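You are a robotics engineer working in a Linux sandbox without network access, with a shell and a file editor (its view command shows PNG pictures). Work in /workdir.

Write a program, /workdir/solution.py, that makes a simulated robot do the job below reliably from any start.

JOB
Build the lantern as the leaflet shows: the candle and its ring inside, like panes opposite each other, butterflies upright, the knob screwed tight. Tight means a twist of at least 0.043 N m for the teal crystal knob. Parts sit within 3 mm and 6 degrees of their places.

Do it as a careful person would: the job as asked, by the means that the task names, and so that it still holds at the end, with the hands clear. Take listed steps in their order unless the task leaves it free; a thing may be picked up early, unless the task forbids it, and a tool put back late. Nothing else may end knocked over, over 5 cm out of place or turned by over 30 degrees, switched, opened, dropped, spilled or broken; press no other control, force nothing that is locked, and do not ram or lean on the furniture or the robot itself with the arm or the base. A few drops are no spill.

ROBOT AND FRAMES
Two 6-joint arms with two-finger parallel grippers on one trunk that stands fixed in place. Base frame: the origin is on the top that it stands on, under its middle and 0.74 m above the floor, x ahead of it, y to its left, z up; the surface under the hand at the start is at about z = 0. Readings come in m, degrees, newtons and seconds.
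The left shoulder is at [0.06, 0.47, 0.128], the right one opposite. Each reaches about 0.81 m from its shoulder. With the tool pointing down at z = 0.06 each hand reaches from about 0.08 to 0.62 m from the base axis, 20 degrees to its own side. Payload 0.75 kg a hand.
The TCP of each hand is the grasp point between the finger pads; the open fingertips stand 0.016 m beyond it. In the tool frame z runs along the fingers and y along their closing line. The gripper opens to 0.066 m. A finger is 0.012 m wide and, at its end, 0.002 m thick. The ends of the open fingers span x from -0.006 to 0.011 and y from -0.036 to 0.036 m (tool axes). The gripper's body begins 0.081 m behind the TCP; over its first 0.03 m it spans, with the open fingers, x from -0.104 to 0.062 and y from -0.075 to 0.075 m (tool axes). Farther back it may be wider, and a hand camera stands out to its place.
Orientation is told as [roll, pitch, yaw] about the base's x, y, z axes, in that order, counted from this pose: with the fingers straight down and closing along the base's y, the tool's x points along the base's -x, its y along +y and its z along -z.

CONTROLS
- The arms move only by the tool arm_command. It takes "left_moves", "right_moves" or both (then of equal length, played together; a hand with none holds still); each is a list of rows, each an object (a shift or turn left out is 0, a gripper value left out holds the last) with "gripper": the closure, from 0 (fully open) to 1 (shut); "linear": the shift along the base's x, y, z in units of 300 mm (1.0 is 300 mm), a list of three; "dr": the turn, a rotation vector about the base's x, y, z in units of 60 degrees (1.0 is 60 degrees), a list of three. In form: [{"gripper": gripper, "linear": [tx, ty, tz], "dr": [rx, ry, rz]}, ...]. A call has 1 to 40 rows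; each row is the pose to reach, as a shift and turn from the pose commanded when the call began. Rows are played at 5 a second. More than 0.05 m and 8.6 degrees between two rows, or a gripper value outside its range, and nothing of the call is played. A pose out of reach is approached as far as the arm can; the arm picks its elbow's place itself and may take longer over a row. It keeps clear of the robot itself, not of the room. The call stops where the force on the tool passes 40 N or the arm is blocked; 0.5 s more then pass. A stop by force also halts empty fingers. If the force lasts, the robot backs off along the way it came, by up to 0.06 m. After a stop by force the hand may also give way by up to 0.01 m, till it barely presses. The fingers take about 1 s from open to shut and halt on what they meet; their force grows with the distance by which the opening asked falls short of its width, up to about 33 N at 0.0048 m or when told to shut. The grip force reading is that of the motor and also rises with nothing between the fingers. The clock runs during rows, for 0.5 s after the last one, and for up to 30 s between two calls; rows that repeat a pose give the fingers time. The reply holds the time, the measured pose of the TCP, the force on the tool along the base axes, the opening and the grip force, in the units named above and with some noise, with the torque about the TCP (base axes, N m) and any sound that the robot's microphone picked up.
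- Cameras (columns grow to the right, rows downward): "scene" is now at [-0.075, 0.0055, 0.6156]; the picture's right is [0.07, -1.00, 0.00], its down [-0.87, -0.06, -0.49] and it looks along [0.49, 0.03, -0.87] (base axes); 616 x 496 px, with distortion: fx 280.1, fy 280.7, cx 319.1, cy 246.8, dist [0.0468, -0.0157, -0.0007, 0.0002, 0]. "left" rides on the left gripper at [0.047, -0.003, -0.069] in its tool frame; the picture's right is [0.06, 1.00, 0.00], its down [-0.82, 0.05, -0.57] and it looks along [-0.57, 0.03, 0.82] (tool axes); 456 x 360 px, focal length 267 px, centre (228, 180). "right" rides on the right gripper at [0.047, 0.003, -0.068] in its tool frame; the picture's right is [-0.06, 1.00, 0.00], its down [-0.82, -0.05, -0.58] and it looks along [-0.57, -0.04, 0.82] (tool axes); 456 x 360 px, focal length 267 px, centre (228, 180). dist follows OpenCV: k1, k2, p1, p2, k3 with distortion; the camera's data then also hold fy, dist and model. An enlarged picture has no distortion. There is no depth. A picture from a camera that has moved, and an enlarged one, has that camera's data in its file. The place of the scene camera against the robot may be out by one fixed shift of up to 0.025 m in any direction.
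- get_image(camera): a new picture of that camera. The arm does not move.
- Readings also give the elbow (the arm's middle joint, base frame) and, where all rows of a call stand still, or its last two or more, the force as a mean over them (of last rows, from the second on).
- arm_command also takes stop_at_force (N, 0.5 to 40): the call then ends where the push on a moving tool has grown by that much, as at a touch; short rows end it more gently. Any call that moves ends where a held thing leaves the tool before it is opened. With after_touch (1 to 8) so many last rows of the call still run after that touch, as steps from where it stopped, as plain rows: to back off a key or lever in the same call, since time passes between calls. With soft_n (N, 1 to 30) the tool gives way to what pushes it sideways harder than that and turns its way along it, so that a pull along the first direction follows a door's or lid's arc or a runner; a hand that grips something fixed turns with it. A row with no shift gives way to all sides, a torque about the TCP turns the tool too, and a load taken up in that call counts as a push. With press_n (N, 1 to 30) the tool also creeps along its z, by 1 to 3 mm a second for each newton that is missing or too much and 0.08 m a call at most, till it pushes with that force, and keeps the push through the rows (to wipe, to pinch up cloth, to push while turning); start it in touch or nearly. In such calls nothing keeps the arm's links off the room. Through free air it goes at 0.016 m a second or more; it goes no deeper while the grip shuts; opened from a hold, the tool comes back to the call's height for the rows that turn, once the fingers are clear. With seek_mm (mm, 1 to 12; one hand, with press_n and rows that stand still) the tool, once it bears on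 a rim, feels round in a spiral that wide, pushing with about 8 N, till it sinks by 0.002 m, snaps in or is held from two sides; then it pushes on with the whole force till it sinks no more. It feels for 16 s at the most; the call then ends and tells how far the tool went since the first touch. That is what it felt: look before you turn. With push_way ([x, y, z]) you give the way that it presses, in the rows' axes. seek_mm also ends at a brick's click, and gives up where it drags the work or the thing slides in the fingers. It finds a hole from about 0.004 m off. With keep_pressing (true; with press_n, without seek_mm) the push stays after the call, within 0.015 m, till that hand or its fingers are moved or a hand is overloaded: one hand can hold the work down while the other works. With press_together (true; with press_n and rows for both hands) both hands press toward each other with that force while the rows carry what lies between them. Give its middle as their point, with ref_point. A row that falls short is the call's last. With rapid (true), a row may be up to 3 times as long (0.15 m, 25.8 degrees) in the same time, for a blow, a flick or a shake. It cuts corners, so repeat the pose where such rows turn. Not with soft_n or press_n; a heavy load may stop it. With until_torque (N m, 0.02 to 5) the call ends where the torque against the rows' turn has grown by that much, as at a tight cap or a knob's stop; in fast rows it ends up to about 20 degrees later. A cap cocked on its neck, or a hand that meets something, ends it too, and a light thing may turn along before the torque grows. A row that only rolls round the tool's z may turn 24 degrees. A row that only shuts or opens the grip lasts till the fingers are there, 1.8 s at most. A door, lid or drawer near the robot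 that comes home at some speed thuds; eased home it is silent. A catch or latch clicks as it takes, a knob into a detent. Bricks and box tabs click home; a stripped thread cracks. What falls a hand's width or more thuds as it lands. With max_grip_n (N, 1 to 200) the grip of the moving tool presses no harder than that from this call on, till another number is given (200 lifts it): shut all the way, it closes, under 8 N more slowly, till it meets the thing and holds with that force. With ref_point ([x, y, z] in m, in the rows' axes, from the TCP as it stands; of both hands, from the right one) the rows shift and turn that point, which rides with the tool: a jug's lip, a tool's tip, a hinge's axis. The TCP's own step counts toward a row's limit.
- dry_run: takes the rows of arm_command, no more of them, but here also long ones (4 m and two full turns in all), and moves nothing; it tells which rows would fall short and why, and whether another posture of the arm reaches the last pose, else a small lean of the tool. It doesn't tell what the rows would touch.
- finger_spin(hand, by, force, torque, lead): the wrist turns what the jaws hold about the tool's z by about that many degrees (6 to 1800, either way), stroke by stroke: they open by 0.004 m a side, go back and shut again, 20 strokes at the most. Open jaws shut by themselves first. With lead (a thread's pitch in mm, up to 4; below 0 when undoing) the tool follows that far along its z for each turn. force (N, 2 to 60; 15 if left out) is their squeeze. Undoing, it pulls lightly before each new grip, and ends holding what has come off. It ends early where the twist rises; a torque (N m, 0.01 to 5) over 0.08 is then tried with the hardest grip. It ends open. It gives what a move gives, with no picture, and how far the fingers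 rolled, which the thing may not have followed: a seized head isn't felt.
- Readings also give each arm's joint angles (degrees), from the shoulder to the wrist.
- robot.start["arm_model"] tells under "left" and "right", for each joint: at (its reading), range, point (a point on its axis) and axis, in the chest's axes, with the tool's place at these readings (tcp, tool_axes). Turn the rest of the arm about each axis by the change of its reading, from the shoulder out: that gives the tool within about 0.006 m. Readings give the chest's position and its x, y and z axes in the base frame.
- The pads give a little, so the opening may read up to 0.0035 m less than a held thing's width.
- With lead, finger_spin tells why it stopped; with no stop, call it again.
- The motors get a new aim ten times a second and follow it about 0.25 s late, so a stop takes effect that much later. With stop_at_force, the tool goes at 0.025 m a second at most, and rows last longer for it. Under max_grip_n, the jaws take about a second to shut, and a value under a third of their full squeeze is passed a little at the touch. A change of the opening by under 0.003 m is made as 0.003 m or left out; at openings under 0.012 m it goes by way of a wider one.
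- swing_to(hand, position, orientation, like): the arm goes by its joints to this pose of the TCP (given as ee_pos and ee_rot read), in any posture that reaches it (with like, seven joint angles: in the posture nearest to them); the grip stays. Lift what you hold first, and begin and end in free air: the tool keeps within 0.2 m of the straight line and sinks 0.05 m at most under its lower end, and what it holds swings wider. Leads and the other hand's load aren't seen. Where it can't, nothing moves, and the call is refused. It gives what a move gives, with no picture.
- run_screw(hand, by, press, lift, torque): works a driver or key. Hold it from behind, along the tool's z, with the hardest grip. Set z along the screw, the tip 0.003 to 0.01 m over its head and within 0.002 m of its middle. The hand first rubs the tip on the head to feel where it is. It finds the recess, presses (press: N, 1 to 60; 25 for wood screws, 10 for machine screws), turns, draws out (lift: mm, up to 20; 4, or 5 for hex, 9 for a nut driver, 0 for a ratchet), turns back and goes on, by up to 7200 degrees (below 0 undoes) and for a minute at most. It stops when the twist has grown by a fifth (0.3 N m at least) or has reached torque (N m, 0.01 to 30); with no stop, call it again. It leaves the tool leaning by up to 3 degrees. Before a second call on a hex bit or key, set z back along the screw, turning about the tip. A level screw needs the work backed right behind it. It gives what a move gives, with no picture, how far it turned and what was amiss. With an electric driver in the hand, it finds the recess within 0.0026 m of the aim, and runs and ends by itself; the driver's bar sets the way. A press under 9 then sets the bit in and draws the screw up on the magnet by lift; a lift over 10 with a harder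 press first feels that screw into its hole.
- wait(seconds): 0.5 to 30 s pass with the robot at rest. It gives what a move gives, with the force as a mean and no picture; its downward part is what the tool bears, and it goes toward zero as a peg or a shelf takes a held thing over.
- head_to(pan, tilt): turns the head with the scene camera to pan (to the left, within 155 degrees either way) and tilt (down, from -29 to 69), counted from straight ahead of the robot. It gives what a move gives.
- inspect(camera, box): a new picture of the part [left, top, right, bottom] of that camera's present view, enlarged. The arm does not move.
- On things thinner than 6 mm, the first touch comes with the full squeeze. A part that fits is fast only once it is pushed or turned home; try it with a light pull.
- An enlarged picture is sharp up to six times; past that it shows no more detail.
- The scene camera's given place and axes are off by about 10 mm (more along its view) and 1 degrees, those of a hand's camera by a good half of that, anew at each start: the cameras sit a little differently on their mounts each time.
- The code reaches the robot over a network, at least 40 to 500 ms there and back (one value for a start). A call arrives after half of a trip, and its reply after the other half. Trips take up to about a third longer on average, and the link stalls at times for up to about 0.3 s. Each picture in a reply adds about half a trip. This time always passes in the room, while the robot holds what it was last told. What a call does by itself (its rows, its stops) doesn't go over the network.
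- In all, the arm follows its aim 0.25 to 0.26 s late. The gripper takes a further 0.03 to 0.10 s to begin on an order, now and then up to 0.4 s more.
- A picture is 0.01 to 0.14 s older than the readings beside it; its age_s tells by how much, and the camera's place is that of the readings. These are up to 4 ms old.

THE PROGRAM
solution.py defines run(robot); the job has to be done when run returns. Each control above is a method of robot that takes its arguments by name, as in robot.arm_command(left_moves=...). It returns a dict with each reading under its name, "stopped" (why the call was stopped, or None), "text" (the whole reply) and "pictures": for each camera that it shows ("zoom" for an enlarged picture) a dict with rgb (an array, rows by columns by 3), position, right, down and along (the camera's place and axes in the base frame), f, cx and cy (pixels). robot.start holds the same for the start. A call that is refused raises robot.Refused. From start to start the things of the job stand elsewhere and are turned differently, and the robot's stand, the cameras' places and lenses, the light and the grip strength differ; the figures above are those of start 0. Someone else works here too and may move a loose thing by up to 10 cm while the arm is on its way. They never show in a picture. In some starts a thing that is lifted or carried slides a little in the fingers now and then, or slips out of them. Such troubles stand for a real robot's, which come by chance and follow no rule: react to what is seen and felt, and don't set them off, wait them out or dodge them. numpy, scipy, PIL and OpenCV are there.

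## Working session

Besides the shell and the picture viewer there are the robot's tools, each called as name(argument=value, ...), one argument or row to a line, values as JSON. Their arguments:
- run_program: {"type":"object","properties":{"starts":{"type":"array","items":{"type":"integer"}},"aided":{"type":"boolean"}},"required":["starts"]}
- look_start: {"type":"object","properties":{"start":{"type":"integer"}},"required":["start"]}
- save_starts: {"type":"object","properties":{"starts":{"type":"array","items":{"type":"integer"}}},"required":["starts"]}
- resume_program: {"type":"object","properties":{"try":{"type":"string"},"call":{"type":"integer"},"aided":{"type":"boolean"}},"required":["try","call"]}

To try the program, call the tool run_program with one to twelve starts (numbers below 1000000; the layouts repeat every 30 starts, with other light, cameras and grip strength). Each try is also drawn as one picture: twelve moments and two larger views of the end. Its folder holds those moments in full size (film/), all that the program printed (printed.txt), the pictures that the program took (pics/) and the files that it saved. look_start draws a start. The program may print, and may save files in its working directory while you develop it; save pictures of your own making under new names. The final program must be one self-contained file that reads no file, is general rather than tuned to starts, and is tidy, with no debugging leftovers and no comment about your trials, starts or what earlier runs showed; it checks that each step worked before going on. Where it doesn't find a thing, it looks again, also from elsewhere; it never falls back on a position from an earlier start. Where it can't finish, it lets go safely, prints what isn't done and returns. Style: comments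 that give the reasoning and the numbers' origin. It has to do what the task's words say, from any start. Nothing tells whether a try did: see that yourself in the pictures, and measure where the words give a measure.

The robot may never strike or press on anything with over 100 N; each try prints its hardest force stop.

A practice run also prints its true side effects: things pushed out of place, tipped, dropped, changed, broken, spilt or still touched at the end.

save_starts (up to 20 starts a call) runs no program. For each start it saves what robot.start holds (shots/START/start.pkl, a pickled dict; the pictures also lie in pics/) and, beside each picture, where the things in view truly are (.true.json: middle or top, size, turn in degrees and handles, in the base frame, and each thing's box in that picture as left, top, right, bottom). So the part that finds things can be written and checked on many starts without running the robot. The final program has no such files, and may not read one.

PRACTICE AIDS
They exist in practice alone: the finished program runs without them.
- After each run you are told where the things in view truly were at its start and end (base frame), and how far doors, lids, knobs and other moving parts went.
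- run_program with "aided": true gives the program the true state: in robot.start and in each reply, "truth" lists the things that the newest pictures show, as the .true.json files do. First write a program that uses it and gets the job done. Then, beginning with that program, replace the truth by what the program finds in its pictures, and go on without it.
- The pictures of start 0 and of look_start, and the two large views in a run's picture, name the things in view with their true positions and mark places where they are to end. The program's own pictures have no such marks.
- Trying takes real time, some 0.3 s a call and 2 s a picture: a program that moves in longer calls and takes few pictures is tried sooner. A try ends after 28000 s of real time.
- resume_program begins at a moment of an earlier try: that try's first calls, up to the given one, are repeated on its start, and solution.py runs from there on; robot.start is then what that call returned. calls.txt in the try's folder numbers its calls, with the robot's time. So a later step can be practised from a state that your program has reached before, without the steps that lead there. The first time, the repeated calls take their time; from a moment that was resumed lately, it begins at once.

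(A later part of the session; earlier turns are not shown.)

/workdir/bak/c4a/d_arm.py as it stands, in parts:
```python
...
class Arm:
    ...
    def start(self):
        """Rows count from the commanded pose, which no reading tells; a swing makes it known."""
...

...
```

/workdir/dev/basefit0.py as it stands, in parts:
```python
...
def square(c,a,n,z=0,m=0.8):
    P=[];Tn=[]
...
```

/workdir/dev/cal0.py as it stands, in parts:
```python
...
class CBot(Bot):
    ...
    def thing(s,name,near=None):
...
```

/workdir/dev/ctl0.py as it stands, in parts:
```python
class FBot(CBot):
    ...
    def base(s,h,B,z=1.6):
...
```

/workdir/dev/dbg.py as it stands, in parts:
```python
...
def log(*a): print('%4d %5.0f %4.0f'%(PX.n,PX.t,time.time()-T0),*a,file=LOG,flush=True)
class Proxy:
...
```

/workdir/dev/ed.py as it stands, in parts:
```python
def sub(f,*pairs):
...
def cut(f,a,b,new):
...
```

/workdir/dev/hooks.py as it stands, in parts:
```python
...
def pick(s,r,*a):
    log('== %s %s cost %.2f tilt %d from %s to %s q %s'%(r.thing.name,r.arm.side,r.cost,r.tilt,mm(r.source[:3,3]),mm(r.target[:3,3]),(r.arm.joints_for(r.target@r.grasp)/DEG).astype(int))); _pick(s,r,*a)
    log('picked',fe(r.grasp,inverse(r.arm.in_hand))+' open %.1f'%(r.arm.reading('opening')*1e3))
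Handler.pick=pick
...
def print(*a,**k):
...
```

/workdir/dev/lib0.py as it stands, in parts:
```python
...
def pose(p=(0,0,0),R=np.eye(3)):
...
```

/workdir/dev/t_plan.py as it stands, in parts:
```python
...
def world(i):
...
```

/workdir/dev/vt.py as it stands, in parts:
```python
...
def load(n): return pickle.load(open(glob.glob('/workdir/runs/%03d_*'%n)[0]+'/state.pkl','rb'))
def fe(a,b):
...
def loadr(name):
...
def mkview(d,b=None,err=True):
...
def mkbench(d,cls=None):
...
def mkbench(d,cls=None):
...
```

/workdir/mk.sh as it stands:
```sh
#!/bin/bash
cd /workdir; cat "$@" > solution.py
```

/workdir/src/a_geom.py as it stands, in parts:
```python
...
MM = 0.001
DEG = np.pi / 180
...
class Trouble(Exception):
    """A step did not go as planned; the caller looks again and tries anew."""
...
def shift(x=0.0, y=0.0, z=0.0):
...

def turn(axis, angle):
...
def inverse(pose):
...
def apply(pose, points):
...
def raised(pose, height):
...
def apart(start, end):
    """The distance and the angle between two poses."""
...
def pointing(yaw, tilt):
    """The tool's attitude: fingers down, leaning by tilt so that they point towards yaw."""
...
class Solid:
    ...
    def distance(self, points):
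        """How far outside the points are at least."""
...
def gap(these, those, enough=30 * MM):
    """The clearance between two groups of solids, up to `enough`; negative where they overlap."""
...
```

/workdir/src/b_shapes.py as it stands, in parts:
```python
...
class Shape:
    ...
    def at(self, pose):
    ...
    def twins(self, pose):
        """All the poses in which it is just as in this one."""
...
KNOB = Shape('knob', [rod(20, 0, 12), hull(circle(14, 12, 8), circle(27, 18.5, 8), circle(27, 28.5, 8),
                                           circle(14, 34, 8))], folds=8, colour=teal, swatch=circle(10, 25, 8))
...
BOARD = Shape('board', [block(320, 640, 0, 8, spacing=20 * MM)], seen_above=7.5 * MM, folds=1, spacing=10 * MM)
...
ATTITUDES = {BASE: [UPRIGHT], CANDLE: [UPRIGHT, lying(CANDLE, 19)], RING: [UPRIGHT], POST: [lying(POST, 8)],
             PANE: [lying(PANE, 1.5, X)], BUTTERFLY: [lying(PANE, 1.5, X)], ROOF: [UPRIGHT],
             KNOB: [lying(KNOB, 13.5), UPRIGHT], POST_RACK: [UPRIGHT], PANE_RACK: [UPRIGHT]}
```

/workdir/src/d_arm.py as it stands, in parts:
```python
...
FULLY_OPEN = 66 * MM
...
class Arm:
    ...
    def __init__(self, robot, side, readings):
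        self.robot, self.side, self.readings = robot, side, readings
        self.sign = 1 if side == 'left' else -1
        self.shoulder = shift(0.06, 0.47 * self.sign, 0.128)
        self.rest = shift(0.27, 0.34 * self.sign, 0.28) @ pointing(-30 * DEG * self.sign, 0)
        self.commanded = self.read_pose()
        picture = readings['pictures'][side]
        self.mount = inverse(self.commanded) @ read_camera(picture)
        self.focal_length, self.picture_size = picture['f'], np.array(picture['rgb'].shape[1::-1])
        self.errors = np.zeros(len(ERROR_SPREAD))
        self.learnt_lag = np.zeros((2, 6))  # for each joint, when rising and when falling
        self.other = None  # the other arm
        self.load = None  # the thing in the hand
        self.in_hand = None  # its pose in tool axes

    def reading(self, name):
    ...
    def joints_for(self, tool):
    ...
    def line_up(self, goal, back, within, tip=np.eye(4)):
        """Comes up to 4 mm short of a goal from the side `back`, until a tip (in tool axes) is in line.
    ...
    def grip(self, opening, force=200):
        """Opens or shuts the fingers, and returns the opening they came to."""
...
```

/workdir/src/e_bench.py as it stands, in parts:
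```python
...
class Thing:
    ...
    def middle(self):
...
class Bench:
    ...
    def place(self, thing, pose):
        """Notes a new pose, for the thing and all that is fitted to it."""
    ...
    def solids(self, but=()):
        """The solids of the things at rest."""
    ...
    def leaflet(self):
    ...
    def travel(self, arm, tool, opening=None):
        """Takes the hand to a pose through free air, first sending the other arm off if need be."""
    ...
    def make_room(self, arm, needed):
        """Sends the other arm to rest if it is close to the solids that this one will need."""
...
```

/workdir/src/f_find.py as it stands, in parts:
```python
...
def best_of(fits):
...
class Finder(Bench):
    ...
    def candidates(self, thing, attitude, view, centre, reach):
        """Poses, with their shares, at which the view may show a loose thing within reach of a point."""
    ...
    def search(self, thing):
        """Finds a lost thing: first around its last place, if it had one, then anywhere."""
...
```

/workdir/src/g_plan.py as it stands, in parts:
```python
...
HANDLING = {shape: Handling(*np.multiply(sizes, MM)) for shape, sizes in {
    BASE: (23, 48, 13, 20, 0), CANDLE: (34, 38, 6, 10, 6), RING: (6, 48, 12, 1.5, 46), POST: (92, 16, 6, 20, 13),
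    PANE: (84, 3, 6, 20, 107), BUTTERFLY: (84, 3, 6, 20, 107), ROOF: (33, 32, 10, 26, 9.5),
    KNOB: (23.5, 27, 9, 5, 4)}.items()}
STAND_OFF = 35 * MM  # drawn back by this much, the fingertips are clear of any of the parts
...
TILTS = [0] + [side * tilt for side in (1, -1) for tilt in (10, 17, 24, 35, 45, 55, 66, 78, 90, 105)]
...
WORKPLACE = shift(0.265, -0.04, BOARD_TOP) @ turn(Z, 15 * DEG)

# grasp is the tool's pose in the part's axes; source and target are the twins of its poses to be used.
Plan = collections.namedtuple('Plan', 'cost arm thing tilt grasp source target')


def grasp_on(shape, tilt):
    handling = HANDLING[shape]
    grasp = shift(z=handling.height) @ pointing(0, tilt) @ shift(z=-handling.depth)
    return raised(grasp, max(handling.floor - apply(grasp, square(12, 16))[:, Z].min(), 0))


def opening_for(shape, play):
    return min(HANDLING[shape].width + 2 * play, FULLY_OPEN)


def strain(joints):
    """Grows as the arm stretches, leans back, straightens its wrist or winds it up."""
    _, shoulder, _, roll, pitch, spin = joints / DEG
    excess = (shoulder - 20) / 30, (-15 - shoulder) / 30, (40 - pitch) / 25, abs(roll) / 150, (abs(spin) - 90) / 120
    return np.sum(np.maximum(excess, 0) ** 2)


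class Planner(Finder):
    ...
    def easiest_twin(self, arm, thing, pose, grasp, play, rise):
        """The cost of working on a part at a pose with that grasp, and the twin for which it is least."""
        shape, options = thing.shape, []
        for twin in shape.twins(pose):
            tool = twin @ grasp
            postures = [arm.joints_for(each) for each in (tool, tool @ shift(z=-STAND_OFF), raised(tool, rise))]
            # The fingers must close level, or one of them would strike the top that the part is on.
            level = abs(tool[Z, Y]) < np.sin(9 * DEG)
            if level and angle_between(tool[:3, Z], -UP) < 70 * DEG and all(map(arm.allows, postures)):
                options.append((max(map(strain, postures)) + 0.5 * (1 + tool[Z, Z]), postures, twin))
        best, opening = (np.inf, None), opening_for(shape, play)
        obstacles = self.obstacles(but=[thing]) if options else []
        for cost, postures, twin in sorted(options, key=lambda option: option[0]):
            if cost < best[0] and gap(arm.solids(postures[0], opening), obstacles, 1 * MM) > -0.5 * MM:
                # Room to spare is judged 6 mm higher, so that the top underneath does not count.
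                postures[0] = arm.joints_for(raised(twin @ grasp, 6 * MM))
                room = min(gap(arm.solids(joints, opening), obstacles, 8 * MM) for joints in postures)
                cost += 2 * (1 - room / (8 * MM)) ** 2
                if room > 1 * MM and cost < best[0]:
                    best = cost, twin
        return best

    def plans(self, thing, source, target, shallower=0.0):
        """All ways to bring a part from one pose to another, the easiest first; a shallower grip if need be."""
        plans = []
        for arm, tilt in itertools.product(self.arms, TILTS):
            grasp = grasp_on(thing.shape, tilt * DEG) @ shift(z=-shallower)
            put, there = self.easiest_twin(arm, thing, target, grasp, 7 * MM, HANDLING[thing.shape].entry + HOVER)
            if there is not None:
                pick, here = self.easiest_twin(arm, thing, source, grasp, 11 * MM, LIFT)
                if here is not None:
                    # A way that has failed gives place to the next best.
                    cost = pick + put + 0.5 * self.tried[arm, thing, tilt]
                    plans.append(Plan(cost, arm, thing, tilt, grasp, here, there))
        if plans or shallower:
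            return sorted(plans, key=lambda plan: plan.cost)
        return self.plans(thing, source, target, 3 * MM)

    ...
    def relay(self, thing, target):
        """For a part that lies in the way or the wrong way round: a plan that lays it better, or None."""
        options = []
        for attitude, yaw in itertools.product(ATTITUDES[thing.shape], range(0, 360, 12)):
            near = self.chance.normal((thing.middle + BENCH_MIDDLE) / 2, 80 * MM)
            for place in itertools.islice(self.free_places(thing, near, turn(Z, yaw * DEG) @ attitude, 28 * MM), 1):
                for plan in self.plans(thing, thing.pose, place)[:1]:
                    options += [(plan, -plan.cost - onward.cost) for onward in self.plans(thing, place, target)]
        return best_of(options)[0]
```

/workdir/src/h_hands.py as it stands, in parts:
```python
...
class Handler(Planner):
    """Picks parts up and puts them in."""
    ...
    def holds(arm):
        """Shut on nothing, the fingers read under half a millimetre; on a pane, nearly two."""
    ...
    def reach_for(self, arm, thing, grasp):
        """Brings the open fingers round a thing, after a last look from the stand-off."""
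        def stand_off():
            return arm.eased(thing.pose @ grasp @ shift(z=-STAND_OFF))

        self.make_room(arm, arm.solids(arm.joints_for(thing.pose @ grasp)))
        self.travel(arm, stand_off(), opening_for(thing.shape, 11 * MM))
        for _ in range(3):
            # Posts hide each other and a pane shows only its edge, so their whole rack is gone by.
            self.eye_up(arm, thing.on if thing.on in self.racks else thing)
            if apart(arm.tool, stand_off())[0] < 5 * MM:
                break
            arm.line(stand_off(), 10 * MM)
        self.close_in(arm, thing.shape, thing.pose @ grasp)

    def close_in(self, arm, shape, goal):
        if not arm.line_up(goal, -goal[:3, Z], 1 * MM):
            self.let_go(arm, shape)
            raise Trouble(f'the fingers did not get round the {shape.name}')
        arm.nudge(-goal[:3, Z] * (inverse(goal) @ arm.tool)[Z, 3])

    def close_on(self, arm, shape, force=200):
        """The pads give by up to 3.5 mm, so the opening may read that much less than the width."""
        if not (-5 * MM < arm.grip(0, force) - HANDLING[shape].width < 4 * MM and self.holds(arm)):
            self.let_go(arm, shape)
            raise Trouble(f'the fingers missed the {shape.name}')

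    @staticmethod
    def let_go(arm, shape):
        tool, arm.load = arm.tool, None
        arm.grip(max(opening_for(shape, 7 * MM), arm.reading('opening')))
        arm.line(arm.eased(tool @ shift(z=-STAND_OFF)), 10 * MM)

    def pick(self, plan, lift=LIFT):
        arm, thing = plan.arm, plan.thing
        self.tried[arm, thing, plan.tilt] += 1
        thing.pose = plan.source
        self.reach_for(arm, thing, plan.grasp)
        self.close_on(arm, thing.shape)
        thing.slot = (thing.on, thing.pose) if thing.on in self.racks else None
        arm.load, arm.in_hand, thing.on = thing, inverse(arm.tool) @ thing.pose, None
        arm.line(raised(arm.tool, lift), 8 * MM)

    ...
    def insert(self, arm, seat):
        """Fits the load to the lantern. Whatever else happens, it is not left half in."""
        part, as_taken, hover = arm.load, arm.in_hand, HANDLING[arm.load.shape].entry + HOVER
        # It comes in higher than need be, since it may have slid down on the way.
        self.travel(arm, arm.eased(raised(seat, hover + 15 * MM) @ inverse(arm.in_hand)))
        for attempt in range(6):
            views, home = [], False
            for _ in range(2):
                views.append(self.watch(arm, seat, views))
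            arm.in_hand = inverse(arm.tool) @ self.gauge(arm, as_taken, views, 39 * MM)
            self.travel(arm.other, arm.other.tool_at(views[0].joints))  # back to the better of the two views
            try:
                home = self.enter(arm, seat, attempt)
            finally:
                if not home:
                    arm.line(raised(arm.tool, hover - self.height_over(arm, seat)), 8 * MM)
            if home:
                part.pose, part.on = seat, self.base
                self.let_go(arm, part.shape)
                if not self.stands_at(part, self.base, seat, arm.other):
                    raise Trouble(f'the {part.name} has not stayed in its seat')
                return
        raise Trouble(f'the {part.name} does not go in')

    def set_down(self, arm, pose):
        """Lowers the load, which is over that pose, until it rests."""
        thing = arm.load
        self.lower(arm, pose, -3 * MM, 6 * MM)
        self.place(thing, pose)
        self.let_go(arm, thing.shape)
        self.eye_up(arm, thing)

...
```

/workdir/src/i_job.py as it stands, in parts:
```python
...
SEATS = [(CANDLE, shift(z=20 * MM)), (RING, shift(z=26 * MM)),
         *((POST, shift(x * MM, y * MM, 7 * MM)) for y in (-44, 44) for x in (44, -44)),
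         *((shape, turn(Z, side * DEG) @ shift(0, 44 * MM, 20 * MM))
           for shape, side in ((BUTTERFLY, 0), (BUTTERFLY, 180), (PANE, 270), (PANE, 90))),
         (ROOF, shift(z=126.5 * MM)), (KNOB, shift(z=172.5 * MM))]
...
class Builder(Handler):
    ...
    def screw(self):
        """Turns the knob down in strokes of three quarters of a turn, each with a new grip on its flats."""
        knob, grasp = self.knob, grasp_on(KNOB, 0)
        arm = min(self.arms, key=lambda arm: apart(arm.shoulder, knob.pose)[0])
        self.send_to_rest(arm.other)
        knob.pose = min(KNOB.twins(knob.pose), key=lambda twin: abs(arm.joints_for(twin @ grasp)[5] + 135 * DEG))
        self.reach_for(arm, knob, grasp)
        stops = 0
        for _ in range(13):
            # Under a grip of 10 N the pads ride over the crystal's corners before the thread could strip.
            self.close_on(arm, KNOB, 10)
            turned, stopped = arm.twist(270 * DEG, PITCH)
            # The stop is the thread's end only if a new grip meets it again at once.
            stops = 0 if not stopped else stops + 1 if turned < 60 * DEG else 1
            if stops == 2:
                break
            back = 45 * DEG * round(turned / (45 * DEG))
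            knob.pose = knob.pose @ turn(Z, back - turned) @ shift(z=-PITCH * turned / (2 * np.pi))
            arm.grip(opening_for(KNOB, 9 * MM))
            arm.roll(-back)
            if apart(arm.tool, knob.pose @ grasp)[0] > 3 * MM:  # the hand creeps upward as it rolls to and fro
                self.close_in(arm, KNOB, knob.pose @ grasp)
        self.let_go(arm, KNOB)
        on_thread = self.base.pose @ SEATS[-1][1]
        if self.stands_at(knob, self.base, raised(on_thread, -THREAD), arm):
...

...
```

```bash
cd /workdir && cat > dev/t_moved.py <<'E'
# how often a displaced part has no plan
__name__='x'
exec(open('/workdir/dev/t_plan.py').read())
def staged(i,name):
    b=world(i)
    if b is None: return None
    b.place(b.base,WORKPLACE)
    for sh,seat in SEATS:
        parts=[x for x in b.things if x.shape is sh and x.on is not b.base]; T=b.base.pose@seat
        if sh.name==name: return b,parts[0],T
        parts[0].pose=T; parts[0].on=b.base
def cases(name,n,seed=0,clear=8*MM):
    rng=np.random.default_rng(seed); k=0
    while k<n:
        i=int(rng.integers(30)); s=staged(i,name)
        if s is None: continue
        b,p,T=s; a=rng.uniform(0,2*np.pi); r=rng.uniform(.04,.1); m=shift(*p.middle)
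        p.pose=shift(r*np.cos(a),r*np.sin(a))@m@turn(Z,rng.uniform(-30,30)*DEG)@inverse(m)@p.pose
        if BOARD.at(b.board.pose)[0].distance(p.middle[None]*(1,1,0)+(0,0,.004))[0]>0 and p.middle[2]>.017: p.pose=raised(p.pose,-.008)
        g=gap(p.shape.at(p.pose),b.solids(but=[p,b.board])+[b.leaflet()])
        if g<clear or gap(p.shape.at(p.pose),BOARD.at(b.board.pose))<-.003: continue
        k+=1; yield i,b,p,T,g
if len(sys.argv)>2:
    for name in sys.argv[2:]:
        c=collections.Counter(); t0=time.time()
        for i,b,p,T,g in cases(name,int(sys.argv[1])):
            if b.plans(p,p.pose,T): c['direct']+=1
            elif b.relay(p,T): c['relay']+=1
            else: c['none']+=1; print(' none',name,i,(p.middle*1e3).round(),'axis',p.pose[:3,2].round(1),'gap %.0f'%(g*1e3),flush=True)
        print(name,dict(c),'%.0fs'%(time.time()-t0),flush=True)
E
(timeout 560 python3 dev/t_moved.py 80 knob > /tmp/k.txt 2>&1 &) ; timeout 560 python3 dev/t_moved.py 50 roof ring candle; sleep 5; cat /tmp/k.txt
```

```text
roof {'direct': 50} 6s
ring {'direct': 50} 28s
 none candle 12 [-76. 208.  11.] axis [-0.5 -0.8  0. ] gap 30
 none candle 12 [-84. 181.  11.] axis [ 0.2 -1.   0. ] gap 30
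candle {'direct': 47, 'none': 2, 'relay': 1} 166s
 none knob 21 [ 260. -268.   22.] axis [-1. -0.  0.] gap 14
 none knob 9 [ 209. -269.   22.] axis [-0.5  0.9  0. ] gap 11
 none knob 18 [  86. -307.   22.] axis [-1.   0.2  0. ] gap 30
```

```bash
sleep 200; cat /tmp/k.txt
```

```text
 none knob 21 [ 260. -268.   22.] axis [-1. -0.  0.] gap 14
 none knob 9 [ 209. -269.   22.] axis [-0.5  0.9  0. ] gap 11
 none knob 18 [  86. -307.   22.] axis [-1.   0.2  0. ] gap 30
 none knob 6 [ 151. -213.   22.] axis [0.8 0.6 0. ] gap 9
```

```bash
cd /workdir && cat > /tmp/sl.py <<'E'
import glob,pickle,re,numpy as np
for d in sorted(glob.glob('/workdir/runs/03[1-9]*')+glob.glob('/workdir/runs/04*')):
    try: L=open(d+'/log.txt').read().split('\n')
    except Exception: continue
    if not any('left the tool' in l for l in L): continue
    calls=pickle.load(open(d+'/state.pkl','rb'))['calls']
    for k,c in enumerate(calls):
        s=c[3].get('stopped') or ''
        if 'left the tool' in s and 'until_torque' not in c[2]:
            side='left' if 'left hand' in s else 'right'
            picks=[l for l in L if '== ' in l and int(l.split()[0])<=c[0]]
            mv=c[2].get(side+'_moves',[])
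            print(d[14:],c[0],picks[-1].split('== ')[1][:14],'pick#',len(picks),re.search(r'row \d+',s).group(),'of',len(mv),'z',calls[k-1][3][side+'_ee_pos'][2],'->',c[3][side+'_ee_pos'][2],'dxy %.0f'%(1e3*np.linalg.norm(np.subtract(calls[k-1][3][side+'_ee_pos'][:2],c[3][side+'_ee_pos'][:2]))))
E
python3 /tmp/sl.py; cat /tmp/k.txt | tail -3
```

```text
 none knob 9 [ 209. -269.   22.] axis [-0.5  0.9  0. ] gap 11
 none knob 18 [  86. -307.   22.] axis [-1.   0.2  0. ] gap 30
 none knob 6 [ 151. -213.   22.] axis [0.8 0.6 0. ] gap 9Traceback (most recent call last):
  File "/tmp/sl.py", line 6, in <module>
    calls=pickle.load(open(d+'/state.pkl','rb'))['calls']
                      ~~~~^^^^^^^^^^^^^^^^^^^^^
FileNotFoundError: [Errno 2] No such file or directory: '/workdir/runs/031_start1/state.pkl'
```

```bash
cd /workdir && sed -i "s|    calls=pickle.load(open(d+'/state.pkl','rb'))\['calls'\]|    try: calls=pickle.load(open(d+'/state.pkl','rb'))['calls']\n    except Exception: print(d,'nostate',[l[:90] for l in L if 'left the tool' in l][:1]); continue|" /tmp/sl.py && python3 /tmp/sl.py
```

```text
/workdir/runs/031_start1 nostate [" 710  1280 1901 TEXT ['stopped in row 6 (left hand): the held thing left the tool; the com"]
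031_start26 614 knob right cos pick# 14 row 1 of 1 z 0.2149 -> 0.2208 dxy 1
/workdir/runs/034_start12 nostate [" 144   335  478 TEXT ['stopped in row 7 (left hand): the held thing left the tool; the com"]
/workdir/runs/034_start8 nostate [" 449  1037 1174 TEXT ['heard: thud', 'stopped in row 6 (right hand): the held thing left t"]
038_start19 101 base right cos pick# 1 row 9 of 9 z 0.0459 -> 0.0546 dxy 42
038_start73 548 roof left cost pick# 12 row 6 of 10 z 0.0508 -> 0.092 dxy 2
039_start101 249 post left cost pick# 6 row 4 of 9 z 0.1618 -> 0.1826 dxy 40
039_start30 594 roof left cost pick# 15 row 7 of 10 z 0.0532 -> 0.1016 dxy 1
039_start31 357 post left cost pick# 7 row 9 of 10 z 0.1161 -> 0.171 dxy 2
```

```bash
cd /workdir && for r in 031_start1 034_start12 034_start8 039_start101; do echo $r; grep -B5 -A3 -m1 "PRINT.*left the tool" runs/$r/log.txt | cut -c1-130 | sed 's/  */ /g'; done; grep -l thud runs/03[1-9]*/log.txt runs/04*/log.txt; grep -h "PRINT Trying" runs/03[3-9]*/log.txt runs/04*/log.txt | sed 's/.*Trying again, as //; s/ @.*//; s/row [0-9]*//' | cut -c1-90| sort | uniq -c | sort -rn
```

```text
031_start1
 703 1268 1886 eye_up v119 0.86 -0.3 -0.1 -0.0 | -0.2 -0.0 -0.3 TRUE(-4.5 -1.9 0.7) t0 0.6s
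 703 1268 1886 == roof left cost 0.17 tilt 24 from (251.2 282.9 8.0) to (279.8 -40.4 133.8) q [-63 22 71 -8 63 11]
 705 1271 1889 eye_up v120 0.80 -0.2 -0.5 0.3 | 0.1 -0.1 0.1 TRUE(-4.0 -1.5 -0.2) t0 0.7s
 707 1275 1891 line_up True 1.4 1.7 4.7 | -0.2 -0.1 0.2 2.4s
 710 1280 1901 TEXT ['stopped in row 6 (left hand): the held thing left the tool; the commanded pose is now the measured one']
 710 1280 1901 PRINT Trying again, as the left arm stopped in row 6 (left hand): the held thing left the tool; the commanded pose
 724 1310 1926 confirm roof (249.8 283.2 32.1) t0.5 TRUE(-3.8 -2.2 0.9) t0 v125 11.3s
 724 1310 1926 == roof left cost 0.28 tilt 12 from (250.0 283.2 7.1) to (279.8 -40.4 133.8) q [-64 32 52 -5 84 9]
 726 1313 1929 eye_up v126 0.85 -0.1 0.4 1.5 | 0.1 0.3 0.1 TRUE(-3.6 -2.6 -0.5) t0 0.7s
034_start12
 135 316 461 eye_up v42 0.87 -0.0 -1.7 0.2 | -0.0 -0.1 0.4 TRUE(4.8 -0.5 -0.3) t90
 135 316 462 == candle left cost 0.78 tilt -35 from (72.7 198.2 27.2) to (264.1 -31.8 27.3) q [-77 26 90 37 41 109]
 139 327 470 eye_up v43 0.92 -0.7 -0.9 0.2 | 0.0 0.1 -0.2 TRUE(5.5 0.6 -0.4) t90
 141 330 472 line_up True 3.7 -0.3 2.2 | 0.0 0.2 -0.2 2.0s
 144 335 478 TEXT ['stopped in row 7 (left hand): the held thing left the tool; the commanded pose is now the measured one']
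 144 335 478 PRINT Trying again, as the left arm stopped in row 7 (left hand): the held thing left the tool; the commanded pose
 159 362 502 confirm candle (119.6 183.8 27.0) t90.0 TRUE(4.4 0.2 -0.0) t90 v49 12.0s
 159 362 581 == candle left cost 0.29 tilt 78 from (83.1 185.2 27.1) to (115.7 51.9 27.0) q [-79 33 78 -4 76 -17]
 162 399 599 eye_up v50 0.90 0.5 0.9 -0.1 | 0.0 -0.0 -0.0 TRUE(3.9 -0.6 0.1) t90
034_start8
 439 1011 1149 == ring right cost 0.08 tilt 10 from (152.0 -191.9 7.6) to (266.2 -39.4 34.0) q [66 23 92 -6 53 3]
 442 1021 1155 eye_up v90 0.88 0.5 0.2 0.4 | 0.0 0.0 0.2 TRUE(0.6 -2.3 0.0) t0
 444 1025 1157 line_up True 0.9 -0.8 3.9 | -0.2 -0.3 0.2 2.1s
 447 1031 1167 picked -0.3 -0.6 -0.3 | -0.2 0.5 0.2 open 47.1
 449 1037 1174 TEXT ['heard: thud', 'stopped in row 6 (right hand): the held thing left the tool; the commanded pose is now the m
 449 1037 1174 PRINT Trying again, as the right arm stopped in row 6 (right hand): the held thing left the tool; the commanded po
 463 1071 1198 confirm ring (169.9 -178.5 13.6) t0.0 TRUE(1.1 -2.5 0.4) t0 v95 6.5s
 463 1071 1199 == ring right cost 0.11 tilt 17 from (169.9 -178.5 7.6) to (266.2 -39.4 34.0) q [ 64 20 99 0 43 -16]
 465 1074 1201 eye_up v96 0.81 0.6 1.1 0.2 | 0.0 -0.0 -0.1 TRUE(0.6 -3.6 0.1) t0
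039_start101
 240 600 574 eye_up v60 0.86 -0.1 -0.1 0.2 | -0.1 -0.1 0.0 TRUE(1.2 -0.5 -0.1) t0
 242 602 576 eye_up v61 0.86 -0.0 0.1 0.1 | -0.0 0.0 0.0 TRUE(1.2 -0.5 -0.2) t0
 244 608 578 line_up True -0.2 0.3 3.4 | -0.0 0.0 -0.0 2.1s
 247 614 585 picked 0.9 0.1 0.0 | -0.0 -0.0 -0.0 open 15.4
 249 620 591 TEXT ['stopped in row 4 (left hand): the held thing left the tool; the commanded pose is now the measured one']
 251 622 594 PRINT Trying again, as the left arm stopped in row 4 (left hand): the held thing left the tool; the commanded pose
 255 632 599 register v62 0.75 -1.5 1.7 0.4 | -0.0 0.4 -0.6 az -125 0.0s
 255 632 599 stands_at post True 0.75 -0.5 1.9 -0.9 | 1.3 0.2 1.7 4.2s
 255 632 599 == post left cost 0.04 tilt 10 from (295.8 90.6 17.2) to (211.0 -8.3 14.3) q [-72 24 79 0 66 4]
runs/034_start8/log.txt
     19 the butterfly pane does not go in.
     17 the teal pane does not go in.
     16 there is no free way for the right arm.
     14 the base is nowhere to be seen.
      9 the butterfly pane cannot be made out in the hand.
      8 there is no free way for the left arm.
      8 the roof is nowhere to be seen.
      8 the fingers did not get round the knob.
      8 no arm can bring the post to its place.
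      8 no arm can bring the butterfly pane to its place.
      7 no arm can bring the knob to its place.
      6 the post does not go in.
      5 the left arm stopped in  (left hand): the held thing left the tool; the commanded pose is 
      4 the held thing left the tool (injected).
      4 the candle is not where it should be.
      3 there is no free place to look from.
      3 the lantern is not where it was.
      2 the right arm stopped in  (right hand): the held thing left the tool; the commanded pose i
      2 the fingers missed the knob.
      2 the fingers did not get round the ring.
      2 the candle does not go in.
      1 the roof is not where it should be.
      1 the ring is not where it should be.
      1 the right arm fell short of its aim.
      1 the post rack is not where it should be.
      1 the post is nowhere to be seen.
      1 the knob is not where it should be.
      1 the fingers missed the ring.
      1 the base and its parts are not as they were.
```

```bash
cd /workdir && python3 - <<'E'
exec(open('dev/ed.py').read())
sub('src/g_plan.py',
"""# grasp is the tool's pose in the part's axes; source and target are the twins of its poses to be used.
Plan = collections.namedtuple('Plan', 'cost arm thing tilt grasp source target')
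""","""# A grasp's pose is the tool's in the part's axes, and width is what comes between the fingers.
Grasp = collections.namedtuple('Grasp', 'pose width')
# choice numbers the grasp; source and target are the twins of the part's poses to be used.
Plan = collections.namedtuple('Plan', 'cost arm thing choice grasp source target')
""")
cut('src/g_plan.py','def grasp_on(shape, tilt):','def strain(joints):','''def grasp_on(shape, tilt):
    height, width, depth, floor, _ = HANDLING[shape]
    pose = shift(z=height) @ pointing(0, tilt) @ shift(z=-depth)
    return Grasp(raised(pose, max(floor - apply(pose, square(12, 16))[:, Z].min(), 0)), width)


GRASPS = {shape: [grasp_on(shape, tilt * DEG) for tilt in TILTS] for shape in HANDLING}
# Where the knob lies close beside something, it can be fetched out by its ends. Its axis slopes by 0 or 11 degrees.
GRASPS[KNOB] += [Grasp(shift(*KNOB.middle()) @ pointing(yaw * DEG, 85 * DEG) @ turn(Z, side * DEG) @ shift(z=-10 * MM),
                       KNOB.height) for yaw in (0, 15, 30) for side in (90, -90)]


def opening_for(width, play):
    return min(width + 2 * play, FULLY_OPEN)


''')
sub('src/g_plan.py',
'''        shape, options = thing.shape, []
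        for twin in shape.twins(pose):
            tool = twin @ grasp
''','''        options = []
        for twin in thing.shape.twins(pose):
            tool = twin @ grasp.pose
''',
'opening_for(shape, play)\n        obstacles','opening_for(grasp.width, play)\n        obstacles',
'raised(twin @ grasp, 6 * MM)','raised(twin @ grasp.pose, 6 * MM)',
'''        for arm, tilt in itertools.product(self.arms, TILTS):
            grasp = grasp_on(thing.shape, tilt * DEG) @ shift(z=-shallower)
''','''        for arm, (choice, grasp) in itertools.product(self.arms, enumerate(GRASPS[thing.shape])):
            grasp = Grasp(grasp.pose @ shift(z=-shallower), grasp.width)
''',
'self.tried[arm, thing, tilt]','self.tried[arm, thing, choice]',
'Plan(cost, arm, thing, tilt, grasp','Plan(cost, arm, thing, choice, grasp')
sub('src/d_arm.py','''        self.load = None  # the thing in the hand
''','''        self.span = 0.0  # the width of what the fingers last went round
        self.load = None  # the thing in the hand
''')
sub('src/h_hands.py',
'thing.pose @ grasp @ shift(z=-STAND_OFF)','thing.pose @ grasp.pose @ shift(z=-STAND_OFF)',
'''        self.make_room(arm, arm.solids(arm.joints_for(thing.pose @ grasp)))
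        self.travel(arm, stand_off(), opening_for(thing.shape, 11 * MM))
''','''        arm.span = grasp.width
        self.make_room(arm, arm.solids(arm.joints_for(thing.pose @ grasp.pose)))
        self.travel(arm, stand_off(), opening_for(arm.span, 11 * MM))
''',
'self.close_in(arm, thing.shape, thing.pose @ grasp)','self.close_in(arm, thing, grasp)',
'''    def close_in(self, arm, shape, goal):
        if not arm.line_up(goal, -goal[:3, Z], 1 * MM):
            self.let_go(arm, shape)
            raise Trouble(f'the fingers did not get round the {shape.name}')
''','''    def close_in(self, arm, thing, grasp):
        goal = thing.pose @ grasp.pose
        if not arm.line_up(goal, -goal[:3, Z], 1 * MM):
            self.let_go(arm)
            raise Trouble(f'the fingers did not get round the {thing.name}')
''',
'def close_on(self, arm, shape, force=200):','def close_on(self, arm, thing, force=200):',
'''arm.grip(0, force) - HANDLING[shape].width < 4 * MM and self.holds(arm)):
            self.let_go(arm, shape)
            raise Trouble(f'the fingers missed the {shape.name}')
''','''arm.grip(0, force) - arm.span < 4 * MM and self.holds(arm)):
            self.let_go(arm)
            raise Trouble(f'the fingers missed the {thing.name}')
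''',
'def let_go(arm, shape):','def let_go(arm):',
'opening_for(shape, 7 * MM)','opening_for(arm.span, 7 * MM)',
'plan.tilt','plan.choice',
'self.close_on(arm, thing.shape)','self.close_on(arm, thing)',
'self.let_go(arm, part.shape)','self.let_go(arm)',
'self.let_go(arm, thing.shape)','self.let_go(arm)')
sub('src/i_job.py',
'''        knob.pose = min(KNOB.twins(knob.pose), key=lambda twin: abs(arm.joints_for(twin @ grasp)[5] + 135 * DEG))
''','''        knob.pose = min(KNOB.twins(knob.pose), key=lambda twin: abs(arm.joints_for(twin @ grasp.pose)[5] + 135 * DEG))
''',
'self.close_on(arm, KNOB, 10)','self.close_on(arm, knob, 10)',
'opening_for(KNOB, 9 * MM)','opening_for(grasp.width, 9 * MM)',
'apart(arm.tool, knob.pose @ grasp)[0]','apart(arm.tool, knob.pose @ grasp.pose)[0]',
'self.close_in(arm, KNOB, knob.pose @ grasp)','self.close_in(arm, knob, grasp)',
'self.let_go(arm, KNOB)','self.let_go(arm)')
sub('dev/hooks.py','r.cost,r.tilt,','r.cost,(TILTS+[999]*9)[r.choice],','r.target@r.grasp)','r.target@r.grasp.pose)','fe(r.grasp,','fe(r.grasp.pose,')
sub('dev/t_plan.py','p.tilt','(TILTS+[999]*9)[p.choice]')
E
./mk.sh src/[a-i]_*.py; python3 dev/lint.py
cat > /tmp/t109.py <<'E'
exec(open('/workdir/dev/vt.py').read())
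st=loadr('040_start109'); d=st['views'][-1]; b=mkbench(d)
v=mkview(d,b); k=b.knob
c=b.candidates(k,ATTITUDES[KNOB][0],v,np.array([.184,-.264,.02]),0); b.place(k,best_of(c)[0]); print(k.middle,k.pose[:3,2])
T=b.base.pose@SEATS[-1][1]
for _ in range(3):
    t=time.time(); p=b.relay(k,T); print(p and (p.arm.side,p.choice,p.cost,p.target[:3,3],p.target[:3,2],(p.source@p.grasp.pose)[:3,1:3].T,(p.target@p.grasp.pose)[:3,1:3].T),time.time()-t)
E
python3 /tmp/t109.py
```

```text
undefined set()
unused []
long [] 1793
[ 0.18 -0.26  0.02] [-0.95  0.23  0.2 ]
('right', 25, np.float64(0.2227889605719509), array([ 0.14, -0.13,  0.02]), array([-0.91, -0.41,  0.  ]), array([[-0.96,  0.26,  0.12],
       [-0.05,  0.27, -0.96]]), array([[-0.92, -0.38, -0.08],
       [-0.03,  0.27, -0.96]])) 27.01360559463501
('right', 21, np.float64(0.009856343712157893), array([ 0.14, -0.21,  0.02]), array([-0.98, -0.21,  0.  ]), array([[-0.96,  0.24,  0.12],
       [-0.11,  0.03, -0.99]]), array([[-0.97, -0.21, -0.09],
       [ 0.09,  0.02, -1.  ]])) 25.572755336761475
('right', 21, np.float64(0.00723494322578047), array([ 0.11, -0.22,  0.02]), array([0.1 , 0.99, 0.  ]), array([[-0.96,  0.24,  0.12],
       [-0.11,  0.03, -0.99]]), array([[ 0.1 ,  0.99, -0.09],
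       [-0.01, -0.09, -1.  ]])) 24.55629324913025
```

```bash
cd /workdir && cat > dev/fault2.py <<'E'

# fault injection (development only): let go of a part early in its carry
DROPS={}; _getattr=Proxy.__getattr__; PENDING=[]
def _ga(s,name):
    f=_getattr(s,name)
    if name!='arm_command' or not PENDING: return f
    def g(**k):
        side,row,op=PENDING[0]; key=side+'_moves'
        if key not in k: return f(**k)
        PENDING.clear(); row=min(row,len(k[key])-3); mv=k[key][:row+2]
        for m in mv[row-1:]: m['gripper']=max(0,1-(op+.01)/.066)
        r=dict(f(**{key:mv})); r['stopped']='lost it (injected, row %d)'%row; return r
    return g
Proxy.__getattr__=_ga
_pick2=Handler.pick
def pick(s,r,*a):
    if not DROPS:
        rng=np.random.default_rng(int(abs(PX.start['right_ee_pos'][0]*1e4+PX.start['left_ee_pos'][1]*1e5)))
        DROPS.update(rng=rng,post=int(rng.integers(1,5)) if rng.random()<.7 else 0,roof=1,knob=1)
        DROPS.update(candle=int(not DROPS['post']))
        if np.abs(np.r_[PX.start['left_ee_pos'],PX.start['right_ee_pos']]-SPARE).max()<.001: DROPS.update(post=0,roof=0,knob=0,candle=0)
    _pick2(s,r,*a); key=r.thing.name
    if key in DROPS and s.goal is not None:
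        DROPS[key]-=1
        if DROPS[key]==0: PENDING.append((r.arm.side,int(DROPS['rng'].integers(2,8)),r.arm.reading('opening')))
Handler.pick=pick
E
python3 - <<'E' >> dev/fault2.py
import pickle
c=pickle.load(open('/workdir/runs/040_start109/state.pkl','rb'))['calls'][0]
import glob
print('#',c[2])
E
tail -1 dev/fault2.py; head -3 runs/040_start109/calls.txt | cut -c1-250; python3 -c "
import pickle
c=pickle.load(open('/workdir/runs/040_start109/state.pkl','rb'))['calls']
print(c[0][2]['position'],c[1][2]['position'])"
```

```text
# {'hand': 'left', 'position': [0.353, 0.0364, 0.2236], 'orientation': [0.8, 0.5, 0.0], 'like': [55.9, 44.8, 0.0, 20.8, 0.0, 115.4, 55.9]}
1 0.8 s swing_to
2 1.8 s swing_to
3 6.6 s arm_command
[0.353, 0.0364, 0.2236] [0.303, -0.1834, 0.2669]
```

```bash
cd /workdir && echo "SPARE=[0.353, 0.0364, 0.2236,0.303, -0.1834, 0.2669]" >> dev/fault2.py && mkdir -p bak/c8b && cp src/*.py bak/c8b/ && ./mk.sh src/[a-i]_*.py dev/dbg.py dev/hooks.py dev/fault2.py && python3 -c "import ast;ast.parse(open('solution.py').read())"
```

```text
(no output)
```

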